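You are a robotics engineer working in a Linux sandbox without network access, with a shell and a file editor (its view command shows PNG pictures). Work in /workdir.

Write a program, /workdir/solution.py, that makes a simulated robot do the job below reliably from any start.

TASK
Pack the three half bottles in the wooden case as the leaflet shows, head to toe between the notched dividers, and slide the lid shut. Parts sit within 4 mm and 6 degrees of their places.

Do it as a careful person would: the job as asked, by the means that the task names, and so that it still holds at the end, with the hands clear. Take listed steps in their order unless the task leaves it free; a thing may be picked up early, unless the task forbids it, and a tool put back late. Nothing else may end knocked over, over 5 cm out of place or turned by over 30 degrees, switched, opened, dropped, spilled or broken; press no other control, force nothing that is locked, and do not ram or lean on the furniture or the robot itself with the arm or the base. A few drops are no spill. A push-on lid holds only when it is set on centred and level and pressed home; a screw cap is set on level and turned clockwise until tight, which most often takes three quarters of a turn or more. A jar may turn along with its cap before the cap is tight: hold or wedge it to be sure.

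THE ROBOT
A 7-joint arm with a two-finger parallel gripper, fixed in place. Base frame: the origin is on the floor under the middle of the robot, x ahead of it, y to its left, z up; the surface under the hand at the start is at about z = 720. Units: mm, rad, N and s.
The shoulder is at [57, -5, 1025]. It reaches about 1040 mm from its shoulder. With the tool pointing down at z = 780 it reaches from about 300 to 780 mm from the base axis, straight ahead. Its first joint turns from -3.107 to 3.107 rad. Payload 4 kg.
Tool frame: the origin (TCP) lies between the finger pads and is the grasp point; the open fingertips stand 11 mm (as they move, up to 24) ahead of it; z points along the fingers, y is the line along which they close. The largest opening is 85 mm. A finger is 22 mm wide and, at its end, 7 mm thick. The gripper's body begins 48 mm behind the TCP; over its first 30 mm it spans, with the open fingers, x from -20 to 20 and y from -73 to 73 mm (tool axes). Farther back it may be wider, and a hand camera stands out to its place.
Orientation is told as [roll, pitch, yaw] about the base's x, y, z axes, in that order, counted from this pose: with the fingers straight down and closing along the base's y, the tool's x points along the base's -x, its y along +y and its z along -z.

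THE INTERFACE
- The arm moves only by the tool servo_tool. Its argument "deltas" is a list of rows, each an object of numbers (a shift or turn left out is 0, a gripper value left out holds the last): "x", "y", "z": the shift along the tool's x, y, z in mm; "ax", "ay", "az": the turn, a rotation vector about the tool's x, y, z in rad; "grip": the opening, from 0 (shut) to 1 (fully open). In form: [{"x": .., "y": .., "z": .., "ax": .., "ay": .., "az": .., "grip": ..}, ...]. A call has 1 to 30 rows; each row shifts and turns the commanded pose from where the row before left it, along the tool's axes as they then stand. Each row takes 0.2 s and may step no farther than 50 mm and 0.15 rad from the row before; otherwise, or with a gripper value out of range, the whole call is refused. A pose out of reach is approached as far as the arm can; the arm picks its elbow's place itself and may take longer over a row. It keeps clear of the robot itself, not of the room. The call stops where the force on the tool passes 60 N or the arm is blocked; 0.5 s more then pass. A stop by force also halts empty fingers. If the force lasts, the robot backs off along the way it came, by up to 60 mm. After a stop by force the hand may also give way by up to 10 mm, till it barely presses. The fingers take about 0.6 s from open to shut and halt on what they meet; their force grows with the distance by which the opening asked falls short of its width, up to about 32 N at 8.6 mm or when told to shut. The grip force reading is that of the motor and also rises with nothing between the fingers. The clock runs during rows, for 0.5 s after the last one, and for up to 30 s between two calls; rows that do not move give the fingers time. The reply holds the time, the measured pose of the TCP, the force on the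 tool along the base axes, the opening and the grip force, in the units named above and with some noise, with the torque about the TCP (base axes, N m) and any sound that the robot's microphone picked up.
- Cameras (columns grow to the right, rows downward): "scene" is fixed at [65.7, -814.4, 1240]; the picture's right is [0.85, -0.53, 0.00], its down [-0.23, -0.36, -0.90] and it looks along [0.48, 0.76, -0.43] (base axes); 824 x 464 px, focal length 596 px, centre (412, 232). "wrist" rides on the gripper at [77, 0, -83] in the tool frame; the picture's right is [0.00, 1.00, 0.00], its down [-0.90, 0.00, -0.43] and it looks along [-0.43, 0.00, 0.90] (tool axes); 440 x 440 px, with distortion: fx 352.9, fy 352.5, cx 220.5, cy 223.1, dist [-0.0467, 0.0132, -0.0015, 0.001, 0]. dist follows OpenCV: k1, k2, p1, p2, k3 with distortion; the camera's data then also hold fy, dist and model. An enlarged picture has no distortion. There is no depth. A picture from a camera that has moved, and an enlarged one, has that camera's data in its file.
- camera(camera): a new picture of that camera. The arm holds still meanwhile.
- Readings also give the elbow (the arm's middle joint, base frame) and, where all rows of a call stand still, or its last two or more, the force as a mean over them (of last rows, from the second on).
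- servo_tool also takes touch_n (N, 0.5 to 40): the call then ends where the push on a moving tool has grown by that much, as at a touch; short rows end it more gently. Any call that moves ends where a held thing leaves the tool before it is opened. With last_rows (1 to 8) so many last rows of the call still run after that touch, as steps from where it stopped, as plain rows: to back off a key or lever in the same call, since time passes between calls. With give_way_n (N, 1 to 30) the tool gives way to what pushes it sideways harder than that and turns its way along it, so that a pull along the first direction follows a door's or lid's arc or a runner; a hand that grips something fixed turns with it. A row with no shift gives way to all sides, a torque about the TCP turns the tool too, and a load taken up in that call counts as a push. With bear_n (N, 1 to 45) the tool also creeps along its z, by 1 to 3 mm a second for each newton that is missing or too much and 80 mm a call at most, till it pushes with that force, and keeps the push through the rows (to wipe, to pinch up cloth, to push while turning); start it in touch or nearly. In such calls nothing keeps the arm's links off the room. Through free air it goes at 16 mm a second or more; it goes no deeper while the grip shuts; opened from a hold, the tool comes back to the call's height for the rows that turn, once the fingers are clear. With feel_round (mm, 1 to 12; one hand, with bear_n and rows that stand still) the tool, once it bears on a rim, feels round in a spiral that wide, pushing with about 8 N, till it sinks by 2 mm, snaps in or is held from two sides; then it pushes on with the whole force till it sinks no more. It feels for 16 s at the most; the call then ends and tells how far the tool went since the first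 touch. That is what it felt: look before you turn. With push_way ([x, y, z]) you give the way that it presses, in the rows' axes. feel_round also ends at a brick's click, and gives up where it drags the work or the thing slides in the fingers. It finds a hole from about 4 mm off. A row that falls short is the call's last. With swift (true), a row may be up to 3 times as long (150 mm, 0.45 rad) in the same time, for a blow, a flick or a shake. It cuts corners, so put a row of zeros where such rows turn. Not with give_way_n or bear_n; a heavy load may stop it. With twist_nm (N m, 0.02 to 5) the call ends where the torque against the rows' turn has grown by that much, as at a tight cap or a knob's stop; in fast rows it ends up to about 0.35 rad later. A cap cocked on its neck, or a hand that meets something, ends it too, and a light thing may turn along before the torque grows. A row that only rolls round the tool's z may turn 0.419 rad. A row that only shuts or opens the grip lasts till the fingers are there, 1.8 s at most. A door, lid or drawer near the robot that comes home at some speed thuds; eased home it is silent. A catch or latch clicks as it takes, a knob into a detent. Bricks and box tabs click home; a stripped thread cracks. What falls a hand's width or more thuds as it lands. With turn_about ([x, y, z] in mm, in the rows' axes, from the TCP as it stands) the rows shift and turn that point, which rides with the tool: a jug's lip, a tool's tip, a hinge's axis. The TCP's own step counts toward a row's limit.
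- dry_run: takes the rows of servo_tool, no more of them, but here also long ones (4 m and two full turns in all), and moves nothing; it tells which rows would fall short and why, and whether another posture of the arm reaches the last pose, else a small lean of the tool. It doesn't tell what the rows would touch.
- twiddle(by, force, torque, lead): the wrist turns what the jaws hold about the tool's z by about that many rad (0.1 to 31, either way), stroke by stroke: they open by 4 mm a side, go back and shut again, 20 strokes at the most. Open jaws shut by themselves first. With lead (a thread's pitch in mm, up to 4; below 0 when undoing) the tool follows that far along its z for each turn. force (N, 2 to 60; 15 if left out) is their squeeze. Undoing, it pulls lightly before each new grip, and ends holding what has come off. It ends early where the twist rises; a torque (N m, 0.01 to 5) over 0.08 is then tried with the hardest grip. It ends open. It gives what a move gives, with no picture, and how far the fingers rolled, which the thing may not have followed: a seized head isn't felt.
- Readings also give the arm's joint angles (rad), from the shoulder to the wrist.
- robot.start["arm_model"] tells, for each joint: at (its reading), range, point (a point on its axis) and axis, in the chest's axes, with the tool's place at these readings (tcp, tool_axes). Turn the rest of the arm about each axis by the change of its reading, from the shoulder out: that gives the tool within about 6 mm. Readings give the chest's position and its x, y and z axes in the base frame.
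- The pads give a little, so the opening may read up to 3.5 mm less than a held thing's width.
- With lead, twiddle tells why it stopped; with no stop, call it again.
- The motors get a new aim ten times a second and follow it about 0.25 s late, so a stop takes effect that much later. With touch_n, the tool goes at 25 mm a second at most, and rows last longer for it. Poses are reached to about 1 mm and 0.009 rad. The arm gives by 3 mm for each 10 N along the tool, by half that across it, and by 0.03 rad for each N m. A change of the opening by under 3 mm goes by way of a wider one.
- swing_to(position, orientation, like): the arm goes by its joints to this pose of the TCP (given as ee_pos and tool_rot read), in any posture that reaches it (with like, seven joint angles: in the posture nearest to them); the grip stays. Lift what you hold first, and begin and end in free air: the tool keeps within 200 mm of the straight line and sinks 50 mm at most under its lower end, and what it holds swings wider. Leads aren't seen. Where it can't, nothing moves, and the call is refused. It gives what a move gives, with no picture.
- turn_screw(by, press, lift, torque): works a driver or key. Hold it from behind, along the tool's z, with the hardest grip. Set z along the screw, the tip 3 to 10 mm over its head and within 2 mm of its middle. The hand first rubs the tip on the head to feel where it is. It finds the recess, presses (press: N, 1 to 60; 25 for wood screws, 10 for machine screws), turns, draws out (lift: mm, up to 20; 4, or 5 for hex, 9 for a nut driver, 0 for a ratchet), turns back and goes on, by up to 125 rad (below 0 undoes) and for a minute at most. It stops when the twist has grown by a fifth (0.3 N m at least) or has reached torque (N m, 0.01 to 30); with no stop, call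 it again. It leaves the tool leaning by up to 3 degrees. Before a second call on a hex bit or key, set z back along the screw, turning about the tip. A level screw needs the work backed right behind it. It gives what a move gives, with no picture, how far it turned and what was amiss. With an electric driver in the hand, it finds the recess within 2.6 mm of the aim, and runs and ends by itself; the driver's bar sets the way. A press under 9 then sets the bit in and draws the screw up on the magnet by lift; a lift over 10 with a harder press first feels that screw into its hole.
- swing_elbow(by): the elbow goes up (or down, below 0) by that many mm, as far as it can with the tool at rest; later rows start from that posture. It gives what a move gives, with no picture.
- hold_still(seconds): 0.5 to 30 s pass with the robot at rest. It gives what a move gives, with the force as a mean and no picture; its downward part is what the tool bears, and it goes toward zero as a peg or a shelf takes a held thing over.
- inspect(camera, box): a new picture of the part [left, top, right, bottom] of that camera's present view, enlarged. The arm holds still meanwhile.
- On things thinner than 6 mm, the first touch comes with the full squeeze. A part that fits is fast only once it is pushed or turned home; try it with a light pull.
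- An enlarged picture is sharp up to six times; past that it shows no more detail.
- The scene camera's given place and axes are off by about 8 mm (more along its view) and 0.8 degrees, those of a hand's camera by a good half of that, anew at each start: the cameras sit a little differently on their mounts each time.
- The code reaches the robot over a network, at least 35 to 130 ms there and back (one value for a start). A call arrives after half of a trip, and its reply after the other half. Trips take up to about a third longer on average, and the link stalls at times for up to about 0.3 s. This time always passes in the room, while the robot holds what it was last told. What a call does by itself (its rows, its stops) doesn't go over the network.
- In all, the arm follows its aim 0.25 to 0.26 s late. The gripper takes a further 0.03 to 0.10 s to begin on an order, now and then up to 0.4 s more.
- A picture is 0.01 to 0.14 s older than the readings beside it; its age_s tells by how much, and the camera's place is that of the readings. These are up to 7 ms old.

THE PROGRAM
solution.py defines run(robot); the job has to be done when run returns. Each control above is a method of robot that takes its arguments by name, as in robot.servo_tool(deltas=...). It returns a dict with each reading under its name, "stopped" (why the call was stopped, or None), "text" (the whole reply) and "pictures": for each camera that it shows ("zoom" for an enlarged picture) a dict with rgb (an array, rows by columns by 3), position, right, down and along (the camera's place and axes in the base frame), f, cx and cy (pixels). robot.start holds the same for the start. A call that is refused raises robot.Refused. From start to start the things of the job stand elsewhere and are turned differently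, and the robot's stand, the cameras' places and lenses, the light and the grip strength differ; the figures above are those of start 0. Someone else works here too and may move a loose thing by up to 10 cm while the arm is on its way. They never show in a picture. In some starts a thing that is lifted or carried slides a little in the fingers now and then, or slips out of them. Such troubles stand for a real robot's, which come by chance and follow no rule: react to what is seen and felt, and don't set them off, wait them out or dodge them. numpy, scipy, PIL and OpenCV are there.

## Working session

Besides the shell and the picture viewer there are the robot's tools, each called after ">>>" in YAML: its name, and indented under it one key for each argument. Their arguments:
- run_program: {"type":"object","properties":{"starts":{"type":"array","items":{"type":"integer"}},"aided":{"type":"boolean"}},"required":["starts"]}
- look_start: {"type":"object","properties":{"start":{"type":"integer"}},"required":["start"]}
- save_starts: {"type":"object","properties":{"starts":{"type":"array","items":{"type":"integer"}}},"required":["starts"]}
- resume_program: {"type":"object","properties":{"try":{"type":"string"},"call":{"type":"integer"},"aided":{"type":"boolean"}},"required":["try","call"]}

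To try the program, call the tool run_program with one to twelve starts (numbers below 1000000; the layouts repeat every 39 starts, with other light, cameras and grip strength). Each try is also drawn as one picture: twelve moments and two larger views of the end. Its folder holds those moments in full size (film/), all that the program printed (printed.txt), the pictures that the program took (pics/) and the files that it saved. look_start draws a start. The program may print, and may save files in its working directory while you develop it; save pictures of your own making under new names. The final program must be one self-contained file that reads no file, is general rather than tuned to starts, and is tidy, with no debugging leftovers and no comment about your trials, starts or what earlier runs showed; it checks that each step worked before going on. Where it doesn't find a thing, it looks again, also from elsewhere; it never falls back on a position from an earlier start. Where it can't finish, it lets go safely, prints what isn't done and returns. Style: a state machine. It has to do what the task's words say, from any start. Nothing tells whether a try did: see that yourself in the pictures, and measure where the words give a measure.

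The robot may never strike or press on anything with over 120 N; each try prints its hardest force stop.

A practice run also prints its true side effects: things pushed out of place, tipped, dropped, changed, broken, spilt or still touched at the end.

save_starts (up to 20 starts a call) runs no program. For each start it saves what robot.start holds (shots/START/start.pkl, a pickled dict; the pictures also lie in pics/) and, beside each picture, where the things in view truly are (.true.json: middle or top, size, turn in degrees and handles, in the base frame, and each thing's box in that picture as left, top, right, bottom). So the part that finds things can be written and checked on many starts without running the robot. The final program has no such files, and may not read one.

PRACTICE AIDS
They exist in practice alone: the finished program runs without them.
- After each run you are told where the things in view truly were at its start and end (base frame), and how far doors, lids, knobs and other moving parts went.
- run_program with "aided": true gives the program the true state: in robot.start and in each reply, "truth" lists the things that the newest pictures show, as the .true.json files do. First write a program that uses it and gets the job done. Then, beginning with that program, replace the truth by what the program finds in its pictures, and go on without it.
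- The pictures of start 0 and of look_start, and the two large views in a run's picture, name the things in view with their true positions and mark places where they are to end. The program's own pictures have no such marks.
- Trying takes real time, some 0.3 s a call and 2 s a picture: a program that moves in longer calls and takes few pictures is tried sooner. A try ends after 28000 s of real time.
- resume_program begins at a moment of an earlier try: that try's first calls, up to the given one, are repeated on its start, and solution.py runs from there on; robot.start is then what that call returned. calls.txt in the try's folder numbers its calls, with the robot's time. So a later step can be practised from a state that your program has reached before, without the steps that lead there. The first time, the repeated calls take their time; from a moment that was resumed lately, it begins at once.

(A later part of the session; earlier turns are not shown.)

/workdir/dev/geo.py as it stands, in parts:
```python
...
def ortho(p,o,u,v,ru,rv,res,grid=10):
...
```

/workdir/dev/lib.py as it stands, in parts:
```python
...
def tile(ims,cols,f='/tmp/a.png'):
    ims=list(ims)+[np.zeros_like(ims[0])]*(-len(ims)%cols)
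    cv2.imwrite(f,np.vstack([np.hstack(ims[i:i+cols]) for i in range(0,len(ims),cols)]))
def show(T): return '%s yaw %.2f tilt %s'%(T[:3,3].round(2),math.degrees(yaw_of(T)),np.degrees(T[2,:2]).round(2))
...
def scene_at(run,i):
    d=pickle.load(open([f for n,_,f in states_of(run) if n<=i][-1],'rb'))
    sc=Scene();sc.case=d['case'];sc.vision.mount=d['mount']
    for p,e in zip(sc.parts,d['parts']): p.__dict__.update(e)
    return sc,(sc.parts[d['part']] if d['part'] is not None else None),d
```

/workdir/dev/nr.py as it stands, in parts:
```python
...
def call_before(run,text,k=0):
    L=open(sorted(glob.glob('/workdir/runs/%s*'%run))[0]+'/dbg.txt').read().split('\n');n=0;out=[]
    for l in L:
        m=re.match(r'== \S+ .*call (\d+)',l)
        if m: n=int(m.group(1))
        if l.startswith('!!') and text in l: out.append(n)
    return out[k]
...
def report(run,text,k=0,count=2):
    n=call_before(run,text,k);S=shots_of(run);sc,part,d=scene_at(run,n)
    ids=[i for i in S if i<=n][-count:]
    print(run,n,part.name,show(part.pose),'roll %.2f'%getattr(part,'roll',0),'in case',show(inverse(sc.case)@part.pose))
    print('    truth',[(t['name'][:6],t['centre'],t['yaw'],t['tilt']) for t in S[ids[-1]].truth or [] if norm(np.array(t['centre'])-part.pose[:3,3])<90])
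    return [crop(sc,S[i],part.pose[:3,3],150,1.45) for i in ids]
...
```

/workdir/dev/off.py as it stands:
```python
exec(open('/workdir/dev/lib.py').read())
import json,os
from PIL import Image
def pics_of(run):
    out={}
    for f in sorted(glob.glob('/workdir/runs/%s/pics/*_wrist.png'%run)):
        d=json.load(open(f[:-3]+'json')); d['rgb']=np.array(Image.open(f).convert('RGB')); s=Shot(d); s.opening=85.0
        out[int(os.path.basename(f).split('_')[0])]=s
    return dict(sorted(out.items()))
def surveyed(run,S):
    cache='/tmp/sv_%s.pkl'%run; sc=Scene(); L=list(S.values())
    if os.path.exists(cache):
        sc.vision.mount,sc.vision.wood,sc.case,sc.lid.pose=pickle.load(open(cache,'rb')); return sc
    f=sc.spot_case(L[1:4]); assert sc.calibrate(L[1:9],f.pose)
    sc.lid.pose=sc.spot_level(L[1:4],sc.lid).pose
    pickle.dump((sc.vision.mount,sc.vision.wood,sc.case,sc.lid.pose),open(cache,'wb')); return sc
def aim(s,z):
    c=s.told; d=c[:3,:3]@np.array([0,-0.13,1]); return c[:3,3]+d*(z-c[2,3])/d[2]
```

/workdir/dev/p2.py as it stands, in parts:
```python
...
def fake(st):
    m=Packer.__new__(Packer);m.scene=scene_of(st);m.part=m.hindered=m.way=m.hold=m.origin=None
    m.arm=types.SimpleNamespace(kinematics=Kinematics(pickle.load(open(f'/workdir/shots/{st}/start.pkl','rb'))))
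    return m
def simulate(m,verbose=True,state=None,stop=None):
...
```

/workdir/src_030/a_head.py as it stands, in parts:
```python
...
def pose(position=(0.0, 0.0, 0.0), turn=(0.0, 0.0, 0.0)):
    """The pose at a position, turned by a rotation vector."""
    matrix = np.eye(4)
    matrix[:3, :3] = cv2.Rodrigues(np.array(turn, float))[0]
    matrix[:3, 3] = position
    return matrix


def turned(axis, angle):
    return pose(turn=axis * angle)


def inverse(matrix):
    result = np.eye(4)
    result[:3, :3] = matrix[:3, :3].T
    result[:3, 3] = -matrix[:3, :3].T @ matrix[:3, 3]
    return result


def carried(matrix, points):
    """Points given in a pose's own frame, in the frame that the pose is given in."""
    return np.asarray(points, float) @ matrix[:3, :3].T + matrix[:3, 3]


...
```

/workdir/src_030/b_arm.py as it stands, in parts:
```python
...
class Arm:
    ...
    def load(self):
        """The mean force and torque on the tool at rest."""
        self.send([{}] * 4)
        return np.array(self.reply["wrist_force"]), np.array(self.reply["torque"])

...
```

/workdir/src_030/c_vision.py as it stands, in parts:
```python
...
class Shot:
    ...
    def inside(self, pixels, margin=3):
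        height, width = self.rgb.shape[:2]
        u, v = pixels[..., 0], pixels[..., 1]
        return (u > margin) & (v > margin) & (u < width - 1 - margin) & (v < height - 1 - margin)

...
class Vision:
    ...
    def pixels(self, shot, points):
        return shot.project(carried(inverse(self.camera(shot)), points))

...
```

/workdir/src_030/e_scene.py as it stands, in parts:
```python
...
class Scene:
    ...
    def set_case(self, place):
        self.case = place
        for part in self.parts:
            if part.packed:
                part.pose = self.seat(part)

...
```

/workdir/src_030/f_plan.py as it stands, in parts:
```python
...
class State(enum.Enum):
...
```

View /workdir/runs/030_start321/film.png

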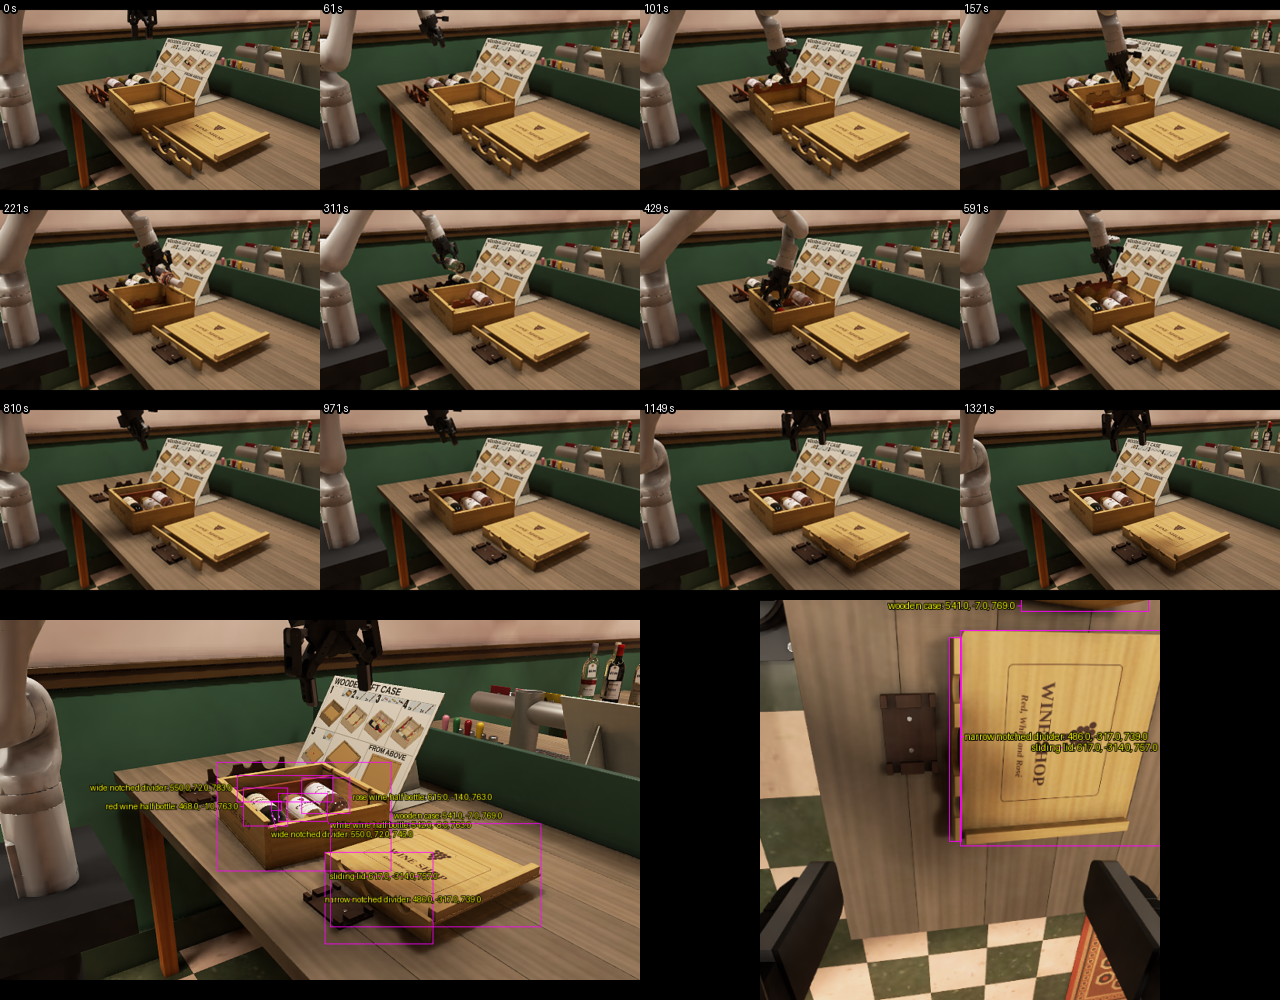

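```bash
cd /workdir; ls -t dev | head -50; ls runs/030_start319/film; python3 - <<'E'
import cv2,numpy as np,glob
ims=[]
for r in ('030_start319','030_start312','030_start323','030_start314'):
    f=sorted(glob.glob('runs/%s/film/*.png'%r))[-1]
    im=cv2.imread(f); print(im.shape); ims.append(im)
cv2.imwrite('/tmp/a.png',np.vstack([np.hstack(ims[:2]),np.hstack(ims[2:])]))
E
```

```text
lidsum.sh
off.py
pp.py
p2.py
drill.py
v1.py
tr.py
t8.py
t7.py
t6.py
t5.py
t4.py
t3.py
t2.py
t1.py
slips.py
slides.py
pv.py
p1.py
nr.py
mont.py
log.py
lib.py
geo.py
ed.py
e5.py
e4.py
e3.py
e2.py
e1.py
drop.py
base.py
ba.py
fin.sh
dl.sh
mk.sh
M.pkl
m0.pkl
mount0.npy
00_0s.png
01_28s.png
02_81s.png
03_114s.png
04_148s.png
05_184s.png
06_252s.png
07_324s.png
08_405s.png
09_506s.png
10_671s.png
11_794s.png
(400, 640, 3)
(400, 640, 3)
(400, 640, 3)
(400, 640, 3)
```

View /tmp/a.png

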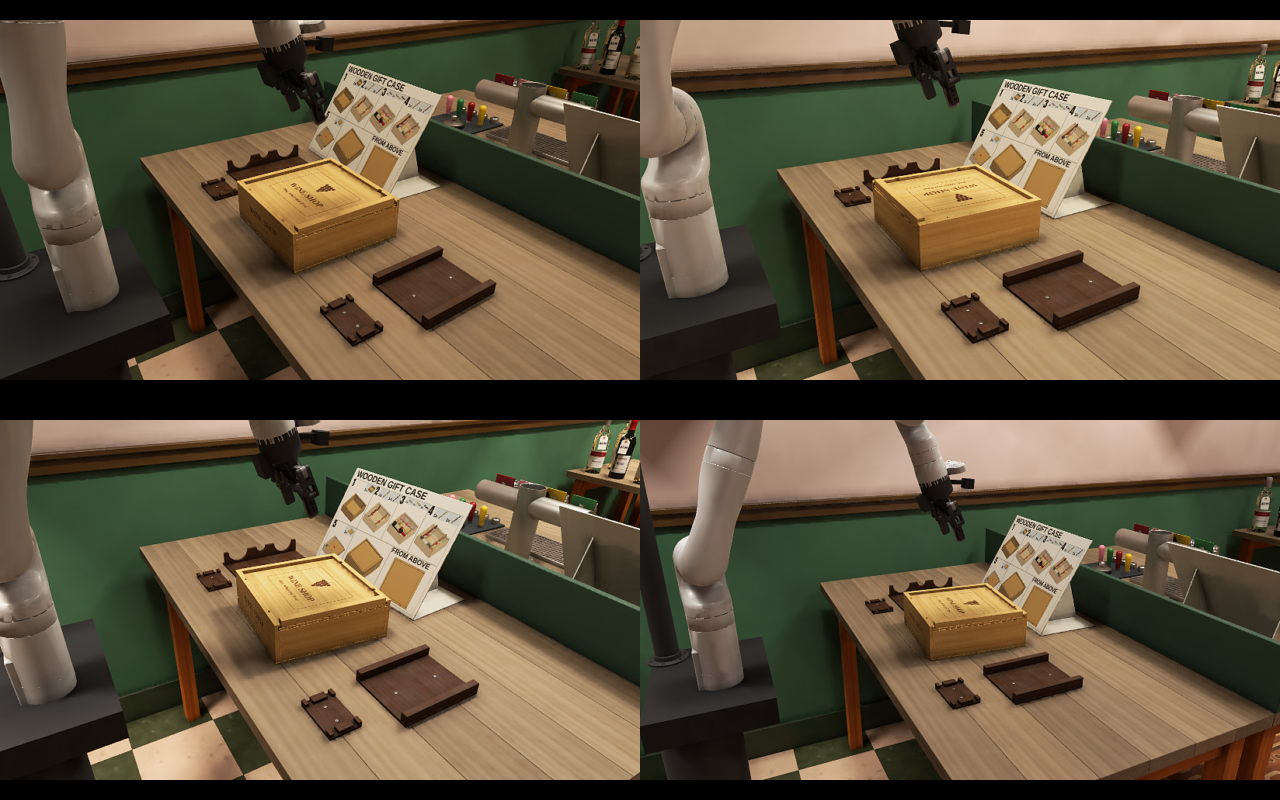

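```bash
cd /workdir; grep -c "no room" runs/0[23]*/printed.txt | grep -v ":0"; echo; for f in $(grep -l "no room" runs/0[23]*/printed.txt); do echo $f; grep "no room" $f | sort | uniq -c; done; cat dev/drop.py; cat dev/drill.py; cat dev/nr.py | head -40; python3 - <<'E'
import json,numpy as np
d=json.load(open('/workdir/runs/030_start319/pics/000_scene.json'))
for u,v,z in ((373,268,746),(438,246,746),(443,250,746),(424,311,746),(495,283,746),(430,316,746),(428,329,720),(373,281,720)):
    u=u*824/640; v=(v-20)*824/640
    r=np.array(d['along'])+np.array(d['right'])*(u-d['cx'])/d['f']+np.array(d['down'])*(v-d['cy'])/d['f']
    p=np.array(d['position']); print((p+r*(z-p[2])/r[2]).round())
E
```

```text
runs/020_start2/printed.txt:9
runs/020_start26/printed.txt:10
runs/020_start4/printed.txt:10
runs/020_start5/printed.txt:2
runs/020_start6/printed.txt:4
runs/023_start23/printed.txt:6
runs/023_start9/printed.txt:6
runs/024_start3/printed.txt:6
runs/025_start29/printed.txt:6
runs/026_start8/printed.txt:1
runs/030_start321/printed.txt:10

runs/020_start2/printed.txt
      9 plan, rose bottle: there is no room to grip it
runs/020_start26/printed.txt
     10 plan, lower pale divider: there is no room to grip it
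runs/020_start4/printed.txt
     10 plan, upper dark divider: there is no room to grip it
runs/020_start5/printed.txt
      2 plan, white bottle: there is no room to grip it
runs/020_start6/printed.txt
      4 plan, lower pale divider: there is no room to grip it
runs/023_start23/printed.txt
      6 plan, upper dark divider: there is no room to grip it
runs/023_start9/printed.txt
      6 plan, lower pale divider: there is no room to grip it
runs/024_start3/printed.txt
      6 plan, white bottle: there is no room to grip it
runs/025_start29/printed.txt
      6 plan, upper pale divider: there is no room to grip it
runs/026_start8/printed.txt
      1 plan, lower pale divider: there is no room to grip it
runs/030_start321/printed.txt
     10 plan, upper pale divider: there is no room to grip it
# dev only: lets parts fall on purpose, to practise the recovery
import random as _rd
_carry0, _send0 = Packer.carry, Arm.send
_RNG = _rd.Random()
_DROP_P = 0.45
def _carry(self):
    self.arm.drop_in = None
    if not getattr(self.part, 'tried', 0) and self.way.state is not State.NUDGE_BOTTLE:
        self.part.tried = 1
        if _RNG.random() < _DROP_P:
            self.arm.drop_in = _RNG.randint(7, 17) if _RNG.random() < 0.5 else _RNG.randint(18, 42)
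    return _carry0(self)
def _send(self, rows, **options):
    n = getattr(self, 'drop_in', None)
    if n is None or options or not self.held_width:
        self.drop_in = None
        return _send0(self, rows, **options)
    if len(rows) <= n:
        self.drop_in = n - len(rows)
        return _send0(self, rows)
    self.drop_in = None
    w, self.held_width = self.held_width, 0.0
    _send0(self, rows[:n] + [dict(rows[n], grip=(w + 14) / 85)] + rows[n + 1:n + 3] + [{}])
    raise Setback('(test drop)')
Packer.carry, Arm.send = _carry, _send
# dev only: lets parts fall on purpose, to practise the recovery. _DO = indices of parts to pack, _DROP = those to drop
import random as _rd
_carry0, _send0, _finish0 = Packer.carry, Arm.send, Packer.finish
_RNG = _rd.Random()
def _carry(self):
    self.arm.drop_in = None
    if not getattr(self.part, 'tried', 0) and self.way.state not in (State.NUDGE_BOTTLE, State.SET_ASIDE):
        self.part.tried = 1
        if self.scene.parts.index(self.part) in _DROP:
            self.arm.drop_in = _RNG.randint(7, 15) if _RNG.random() < 0.35 else _RNG.randint(16, 36)
    return _carry0(self)
def _send(self, rows, **options):
    n = getattr(self, 'drop_in', None)
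    if n is None or options or not self.held_width:
        self.drop_in = None
        return _send0(self, rows, **options)
    if len(rows) <= n:
        self.drop_in = n - len(rows)
        return _send0(self, rows)
    self.drop_in = None
    w, self.held_width = self.held_width, 0.0
    _send0(self, rows[:n] + [dict(rows[n], grip=(w + 14) / 85)] + rows[n + 1:n + 3] + [{}])
    raise Setback('(test drop)')
def _choose(self):
    P = self.scene.parts
    waiting = [p for k, p in enumerate(P) if k in _DO and not p.packed and not getattr(p, 'gone', 0)]
    self.part = min(waiting, key=lambda part: part.pose is not None, default=None)
    self.hindered = None
    return State.FIND if self.part else State.FINISH
def _finish(self):
    P = self.scene.parts
    if self.part is None:
        print('RESULT', ' '.join('%d:%s/%.1f/%d' % (k, 'ok' if P[k].packed else 'FAIL', P[k].moves, P[k].setbacks) for k in _DO))
        self.scene.parts = [P[k] for k in _DO]
        return _finish0(self)
    import io
    with contextlib.redirect_stdout(io.StringIO()): _finish0(self)
    k = P.index(self.part); self.part.gone = 1
    for j in {0: (2, 3, 4, 5, 7), 1: (2, 3, 4, 6, 7), 7: ()}.get(k, (7,)): P[j].gone = 1
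    return State.CHOOSE
Packer.carry, Arm.send, Packer.choose, Packer.finish = _carry, _send, _choose, _finish
Packer.MOST_SETBACKS = 6
exec(open('/workdir/dev/p2.py').read())
# nr.py run text [k]: the search pictures before the k-th setback with that text
import re
def call_before(run,text,k=0):
    L=open(sorted(glob.glob('/workdir/runs/%s*'%run))[0]+'/dbg.txt').read().split('\n');n=0;out=[]
    for l in L:
        m=re.match(r'== \S+ .*call (\d+)',l)
        if m: n=int(m.group(1))
        if l.startswith('!!') and text in l: out.append(n)
    return out[k]
def crop(sc,s,p,half=130,z=1.6):
    u,v=sc.vision.pixels(s,p).astype(int);u=int(np.clip(u,half,440-half));v=int(np.clip(v,half,440-half))
    return cv2.resize(bgr(s)[v-half:v+half,u-half:u+half],None,fx=z,fy=z,interpolation=cv2.INTER_CUBIC)
def report(run,text,k=0,count=2):
    n=call_before(run,text,k);S=shots_of(run);sc,part,d=scene_at(run,n)
    ids=[i for i in S if i<=n][-count:]
    print(run,n,part.name,show(part.pose),'roll %.2f'%getattr(part,'roll',0),'in case',show(inverse(sc.case)@part.pose))
    print('    truth',[(t['name'][:6],t['centre'],t['yaw'],t['tilt']) for t in S[ids[-1]].truth or [] if norm(np.array(t['centre'])-part.pose[:3,3])<90])
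    return [crop(sc,S[i],part.pose[:3,3],150,1.45) for i in ids]
if __name__=='__main__' and sys.argv[0].endswith('nr.py'):
    a=sys.argv[1:];ims=[]
    for run,text in zip(a[::2],a[1::2]): ims+=report(run,text)
    tile(ims,4)
[ 530. -246.  746.]
[ 691. -264.  746.]
[ 689. -280.  746.]
[ 527. -388.  746.]
[ 692. -407.  746.]
[ 527. -403.  746.]
[ 524. -406.  720.]
[ 527. -253.  720.]
```

```bash
cd /workdir; cat dev/p2.py | head -50; grep -n "def scene_at" -A25 dev/lib.py; cat > dev/nr2.py <<'E'
exec(open('/workdir/dev/nr.py').read())
ims=[]
for run in ('020_start26','020_start4','020_start6','023_start23','023_start9','025_start29','026_start8'):
    try:
        ims+=report(run,'no room',0,1)
        sc,part,d=scene_at(run,call_before(run,'no room'))
    except Exception as e: print(run,repr(e))
tile(ims,4)
E
python3 dev/nr2.py
```

```text
exec(open('/workdir/dev/lib.py').read())
import json,time,types
def scene_of(st):
    t=json.load(open(f'/workdir/shots/{st}/pics/000_scene.true.json'))['things']
    sc=Scene()
    c=[x for x in t if x['name']=='wooden case'][0];sc.case=pose((*c['centre'][:2],720),math.radians(c['yaw'])*Z)
    lid=[x for x in t if 'lid' in x['name']][0]['centre'];x0,y0=lid[0]-207,lid[1]+314
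    h=-math.pi/2
    for p,q in zip(sc.parts,[(x0,y0+300,h),(x0,y0-300,h),(x0+126,y0+300,h),(x0+274,y0+300,h),(x0+200,y0+300,-h),(x0+40,y0+300,h),(x0+40,y0-300,h),(x0+207,y0-314,h)]):
        p.pose=p.home=pose((q[0],q[1],p.rest_height),q[2]*Z)
    return sc
def fake(st):
    m=Packer.__new__(Packer);m.scene=scene_of(st);m.part=m.hindered=m.way=m.hold=m.origin=None
    m.arm=types.SimpleNamespace(kinematics=Kinematics(pickle.load(open(f'/workdir/shots/{st}/start.pkl','rb'))))
    return m
def simulate(m,verbose=True,state=None,stop=None):
    state=state or State.CHOOSE;log=[];T=0
    for _ in range(90 if stop is None else 60):
        if state is State.CHOOSE:
            if stop and stop.packed: break
            state=m.choose()
        elif state in (State.FIND,State.SEARCH,State.CHECK): state=State.PLAN
        elif state is State.PRESS_HOME: state=State.CHOOSE
        elif state is State.PLAN:
            t0=time.time()
            try: state=m.plan()
            except Setback as e: log.append('NONE(%s)'%m.part.name);break
            dt=time.time()-t0;T+=dt
        elif state is State.PICK:
            p,w=m.part,m.way;p.moves+=1/3 if w.state is State.NUDGE_BOTTLE else 1
            old=getattr(p,'roll',0)
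            m.arm.pose=w.put;m.hold=inverse(w.grasp.tool);m.forget_hold()
            K=m.arm.kinematics
            if isinstance(p,Divider) and -0.95<p.pose[2,2]<-0.8:
                p.pose=pose((*p.pose[:2,3],756),yaw_of(p.pose)*Z)@turned(X,math.copysign(math.pi/2,p.pose[2,1]))
            if verbose: print('  %-20s %-12s cost %.2f'%(p.name,w.state.name,w.cost),'g',w.grasp.tool[:3,3].round(),'z',w.pick[:3,2].round(2),w.put[:3,2].round(2),'m %.2f %.2f'%(K.margin(w.pick,p.weight),K.margin(w.put,p.weight)),'to',p.pose[:3,3].round(),'yaw %.0f'%math.degrees(yaw_of(p.pose)),'roll %.2f'%getattr(p,'roll',0),'%.1fs'%dt)
            if isinstance(p,Divider) and w.state is State.SLOT_DIVIDER:
                log.append('%s%.0f'%(p.name[0]+p.name[6],(p.pose-m.scene.seat(p))[2,3]));p.pose=m.scene.seat(p)
            else: log.append(p.name[:3]+('*' if w.state is State.SET_ASIDE else '~' if w.state is State.NUDGE_BOTTLE else '')+('(%.2f)'%p.roll if isinstance(p,Bottle) and abs(p.roll)>0.01 else ''))
            state=State.CHOOSE if m.hindered else State.PLAN
        else: break
    return ' '.join(log)+' | %s %.0fs'%(state.name,T)
if __name__=='__main__' and len(sys.argv)>1 and sys.argv[0].endswith('p2.py'):
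    for st in map(int,sys.argv[1:]):
        print(st,simulate(fake(st),len(sys.argv)<4),flush=True)
60:def scene_at(run,i):
61-    d=pickle.load(open([f for n,_,f in states_of(run) if n<=i][-1],'rb'))
62-    sc=Scene();sc.case=d['case'];sc.vision.mount=d['mount']
63-    for p,e in zip(sc.parts,d['parts']): p.__dict__.update(e)
64-    return sc,(sc.parts[d['part']] if d['part'] is not None else None),d
020_start26 FileNotFoundError(2, 'No such file or directory')
020_start4 FileNotFoundError(2, 'No such file or directory')
020_start6 FileNotFoundError(2, 'No such file or directory')
023_start23 FileNotFoundError(2, 'No such file or directory')
023_start9 FileNotFoundError(2, 'No such file or directory')
025_start29 FileNotFoundError(2, 'No such file or directory')
026_start8 FileNotFoundError(2, 'No such file or directory')Traceback (most recent call last):
  File "/workdir/dev/nr2.py", line 8, in <module>
    tile(ims,4)
    ~~~~^^^^^^^
  File "<string>", line 15, in tile
IndexError: list index out of range
```

View /tmp/a.png

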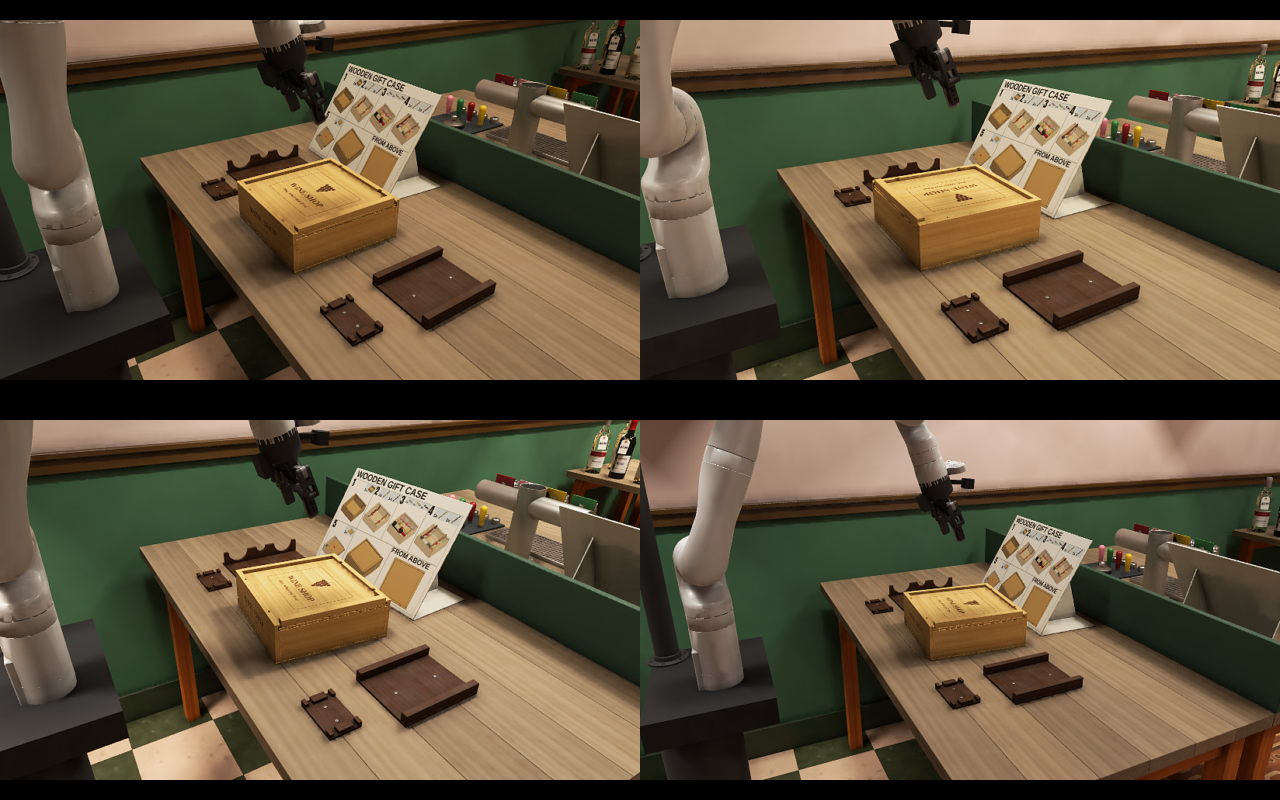

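```bash
cd /workdir; ls runs/025_start29 runs/023_start9; sed -n 1,59p dev/lib.py | cut -c1-170; for r in 020_start26 020_start4 020_start6 023_start23 023_start9 025_start29 026_start8; do echo $r; grep -B30 -m1 "no room" runs/$r/dbg.txt | grep -E "^==|fit case" | tail -2 | cut -c1-200; ls runs/$r/states 2>/dev/null | wc -l; done; df -h /workdir | tail -1
```

```text
runs/023_start9:
calls.txt
dbg.txt
film.png
first.pkl
printed.txt
solution.py
states

runs/025_start29:
calls.txt
dbg.txt
film.png
first.pkl
printed.txt
solution.py
states
import glob,pickle,sys
for _f in sorted(glob.glob('/workdir/src/*.py')):
    exec(compile(open(_f).read(),_f,'exec'))
def load(f):
    d=pickle.load(open(f,'rb'));s=Shot(d['pic']);s.opening=d.get('width',85.0);return s
def draw(v,shot,shape,place,sc=2,im=None,others=(),reach=1.0):
    if im is None: im=cv2.resize(shot.rgb.astype(np.uint8)[:,:,::-1],None,fx=sc,fy=sc,interpolation=cv2.INTER_CUBIC)
    pts,found,n,w,_=v.match_edges(shot,shape,place,reach,others)
    at=v.pixels(shot,carried(place,pts))
    for a,f,k in zip(at,found,w):
        ok=k>0 and norm(a-f)<1
        cv2.circle(im,tuple(int(round(t*8)) for t in (a+0.5)*sc-0.5),8,(0,255,0) if ok else (255,0,255),-1,cv2.LINE_AA,3)
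    return im
def tile(ims,cols,f='/tmp/a.png'):
    ims=list(ims)+[np.zeros_like(ims[0])]*(-len(ims)%cols)
    cv2.imwrite(f,np.vstack([np.hstack(ims[i:i+cols]) for i in range(0,len(ims),cols)]))
def show(T): return '%s yaw %.2f tilt %s'%(T[:3,3].round(2),math.degrees(yaw_of(T)),np.degrees(T[2,:2]).round(2))
np.set_printoptions(suppress=True,linewidth=170)
def runlog(d):
    start,calls=pickle.load(open(d+'/log.pkl','rb'));out=[];w=start['width'];truth={}
    for n,tag,k,rec in calls:
        w=rec.get('width',w)
        for t in rec.get('truth') or []: truth.setdefault((t['name'],t['tilt']),t)
        for c,p in rec['pics'].items():
            if k.get('camera')=='wrist':
                s=Shot(p);s.opening=w;s.tag=tag;s.pic=p;s.truth=rec.get('truth');out.append(s)
    return start,calls,out,truth
def ortho(v,s,T,ru,rv,res,grid=10):
    a=np.arange(ru[0],ru[1],res);b=np.arange(rv[0],rv[1],res)
    A,B=np.meshgrid(a,b);uv=v.pixels(s,carried(T,np.dstack([A,B,0*A]))).astype(np.float32)
    im=cv2.remap(s.rgb.astype(np.uint8),uv[...,0],uv[...,1],cv2.INTER_CUBIC)[:,:,::-1].copy()
    for t in np.arange(np.ceil(ru[0]/grid)*grid,ru[1],grid):
        k=int(round((t-ru[0])/res));im[::6,min(k,len(a)-1)]=(255,255,0);cv2.putText(im,'%g'%t,(k+2,12),0,0.35,(0,255,0))
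    for t in np.arange(np.ceil(rv[0]/grid)*grid,rv[1],grid):
        k=int(round((t-rv[0])/res));im[min(k,len(b)-1),::6]=(255,255,0);cv2.putText(im,'%g'%t,(2,k-2),0,0.35,(0,255,0))
    return im
def calls_of(d):
    out=[]
    with open(sorted(glob.glob('/workdir/runs/%s*'%d))[0]+'/calls.pkl','rb') as f:
        while True:
            try: out.append(pickle.load(f))
            except EOFError: return out
def shots_of(d):
    out={};w=85.0
    for n,tag,k,rec,i in calls_of(d):
        w=rec.get('width',w)
        for c,p in rec['pics'].items():
            s=Shot(p);s.opening=w;s.tag=tag;s.truth=rec.get('truth');out[i]=s
    return out
def state_of(d,i):
    return pickle.load(open(sorted(glob.glob('/workdir/runs/%s*'%d))[0]+'/states/%d.pkl'%i,'rb'))
def bgr(s,sc=1.0): return cv2.resize(s.rgb.astype(np.uint8)[:,:,::-1],None,fx=sc,fy=sc,interpolation=cv2.INTER_CUBIC)

_p=_st=_mark=lambda *a: None
_sh=_d=lambda *a: ''
def states_of(run):
    fs=glob.glob(sorted(glob.glob('/workdir/runs/%s*'%run))[0]+'/states/*')
    import os
    return sorted((int(f.split('/')[-1].split('_')[0]),os.path.getmtime(f),f) for f in fs)
020_start26
== PLAN lower pale divider call 78 t 180.9 real 965 cpu 236
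66
020_start4
== PLAN upper dark divider call 582 t 1566.1 real 2671 cpu 760
194
020_start6
== PLAN lower pale divider call 281 t 1014.0 real 2780 cpu 1081
47
023_start23
== PLAN upper dark divider call 380 t 889.8 real 1732 cpu 226
134
023_start9
== PLAN lower pale divider call 251 t 743.7 real 2822 cpu 548
102
025_start29
    fit case [556.9  12.3 719.9] yaw -178.11 tilt [0. 0.] share 0.99/699 wk 0.98 d [0. 0. 0.] [0. 0. 0.]
== PLAN upper pale divider call 1300 t 2980.9 real 3864 cpu 531
255
026_start8
== PLAN lower pale divider call 210 t 458.6 real 706 cpu 74
86
/dev/vda        252G  6.6G   75G   9% /
```

```bash
cd /workdir; cat > dev/nr2.py <<'E'
exec(open('/workdir/dev/nr.py').read())
def case_of(run):
    if run=='030_start321':
        m=fake(9);sc=m.scene
        for p in sc.parts[:6]: p.packed=True
        sc.set_case(sc.case);part=sc.parts[6];part.pose=pose((486,-317,739),-math.pi/2*Z)@turned(X,math.pi)
    else:
        sc,part,d=scene_at(run+'/',call_before(run+'/','no room'))
        m=fake(int(run.split('start')[1])%39);m.scene=sc
    m.part=part;part.misses=[]
    return m,sc,part
if sys.argv[0].endswith('nr2.py'):
  for run in sys.argv[1:] or ('020_start26','020_start4','020_start6','023_start23','023_start9','025_start29','026_start8','030_start321'):
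    m,sc,part=case_of(run)
    print(run,part.name,show(part.pose),'up %.2f'%part.pose[2,2],'| in case',show(inverse(sc.case)@part.pose),'| in lid',(inverse(sc.lid.pose)@part.pose)[:3,3].round())
    print('   ',simulate(m,False,State.PLAN,part),flush=True)
E
time python3 dev/nr2.py
```

```text
Traceback (most recent call last):
  File "/workdir/dev/nr2.py", line 14, in <module>
    m,sc,part=case_of(run)
              ~~~~~~~^^^^^
  File "/workdir/dev/nr2.py", line 8, in case_of
    sc,part,d=scene_at(run+'/',call_before(run+'/','no room'))
                               ~~~~~~~~~~~^^^^^^^^^^^^^^^^^^^
  File "<string>", line 5, in call_before
NotADirectoryError: [Errno 20] Not a directory: '/workdir/runs/020_start26/calls.txt/dbg.txt'

real	0m0.393s
user	0m0.547s
sys	0m0.028s
```

```bash
cd /workdir; sed -i "s#run+'/'#run#g" dev/nr2.py; time python3 dev/nr2.py
```

```text
020_start26 lower pale divider [ 382.4  -203.67  732.72] yaw 90.43 tilt [ 0.13 52.04] up 0.42 | in case [-320.    144.49   12.94] yaw 3.53 tilt [ 0.13 52.04] | in lid [ -10. -235.  -13.]
    low* low* lp0 | CHOOSE 5s
020_start4 upper dark divider [664.32 488.23 731.62] yaw -2.91 tilt [4.81 0.45] up -1.00 | in case [-385.96   73.43   11.73] yaw 83.77 tilt [4.81 0.45] | in lid [-702.   -3.  -14.]
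    upp* upp* upp* ud0 | CHOOSE 9s
020_start6 lower pale divider [ 560.21 -269.64  732.96] yaw 90.07 tilt [ 0.05 45.67] up 0.60 | in case [324.03  20.47  13.46] yaw -176.36 tilt [ 0.05 45.67] | in lid [   5. -107.  -13.]
    NONE(lower pale divider) | PLAN 0s
023_start23 upper dark divider [521.47 303.45 733.25] yaw 89.71 tilt [ 0.04 49.61] up -0.50 | in case [-302.67 -139.04   13.42] yaw -179.67 tilt [ 0.04 49.61] | in lid [-617. -145.  -13.]
    upp* upp* upp* ud0 | CHOOSE 6s
023_start9 lower pale divider [ 726.74 -309.4   743.59] yaw -89.93 tilt [-0.08 56.38] up -0.18 | in case [282.55 214.01  22.92] yaw 5.80 tilt [-0.08 56.38] | in lid [ -4. 109.  -2.]
    NONE(lower pale divider) | PLAN 0s
025_start29 upper pale divider [473.87  10.04 730.91] yaw -87.97 tilt [ 0.78 -0.  ] up 1.00 | in case [83.11 -0.44 11.01] yaw 90.14 tilt [ 0.78 -0.  ] | in lid [-327. -141.  -15.]
    NONE(upper pale divider) | PLAN 0s
026_start8 lower pale divider [ 716.55 -295.04  755.79] yaw -0.29 tilt [ -0.01 -56.34] up 0.18 | in case [286.49  45.73  35.81] yaw 93.05 tilt [ -0.01 -56.34] | in lid [-18.  -0.  10.]
    NONE(lower pale divider) | PLAN 0s
030_start321 upper pale divider [ 486. -317.  739.] yaw -90.00 tilt [0. 0.] up -1.00 | in case [314.05 -22.29  19.  ] yaw 6.00 tilt [0. 0.] | in lid [   3. -131.   -7.]
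    NONE(upper pale divider) | PLAN 0s
real	1m23.873s
user	1m23.987s
sys	0m0.040s
```

```bash
cd /workdir; cat > /tmp/st.py <<'E'
exec(open('/workdir/dev/off.py').read())
ims=[]
for run in ('027_start197','027_start205','029_start234','030_start312','030_start319'):
    S=pics_of(run)
    if not S: print('no pics',run); continue
    sc=surveyed(run,S)
    good=[k for k in list(S)[-14:] if S[k].inside(sc.vision.pixels(S[k],carried(sc.lid.pose,[(-80,-85,0),(-80,85,0),(-50,0,0)]))).all()]
    full=[k for k in good if S[k].inside(sc.vision.pixels(S[k],carried(sc.lid.pose,[(80,-85,0),(80,85,0)]))).all()]
    print(run,good,full)
    for k in (full or good)[-1:]: ims.append(ortho(sc.vision,S[k],sc.lid.pose,(-120,120),(-120,120),0.5,20))
tile(ims,3)
E
python3 /tmp/st.py
```

```text
027_start197 [551, 553, 555, 562, 564, 567, 574, 576, 578] [553, 564, 576]
027_start205 [758, 760, 762, 769, 771, 773, 780, 783, 785] [760, 762, 771, 773, 783, 785]
029_start234 [588, 590, 631] [590]
030_start312 [397, 408, 450, 468] [408]
030_start319 [314, 359, 370, 411] [370]
```

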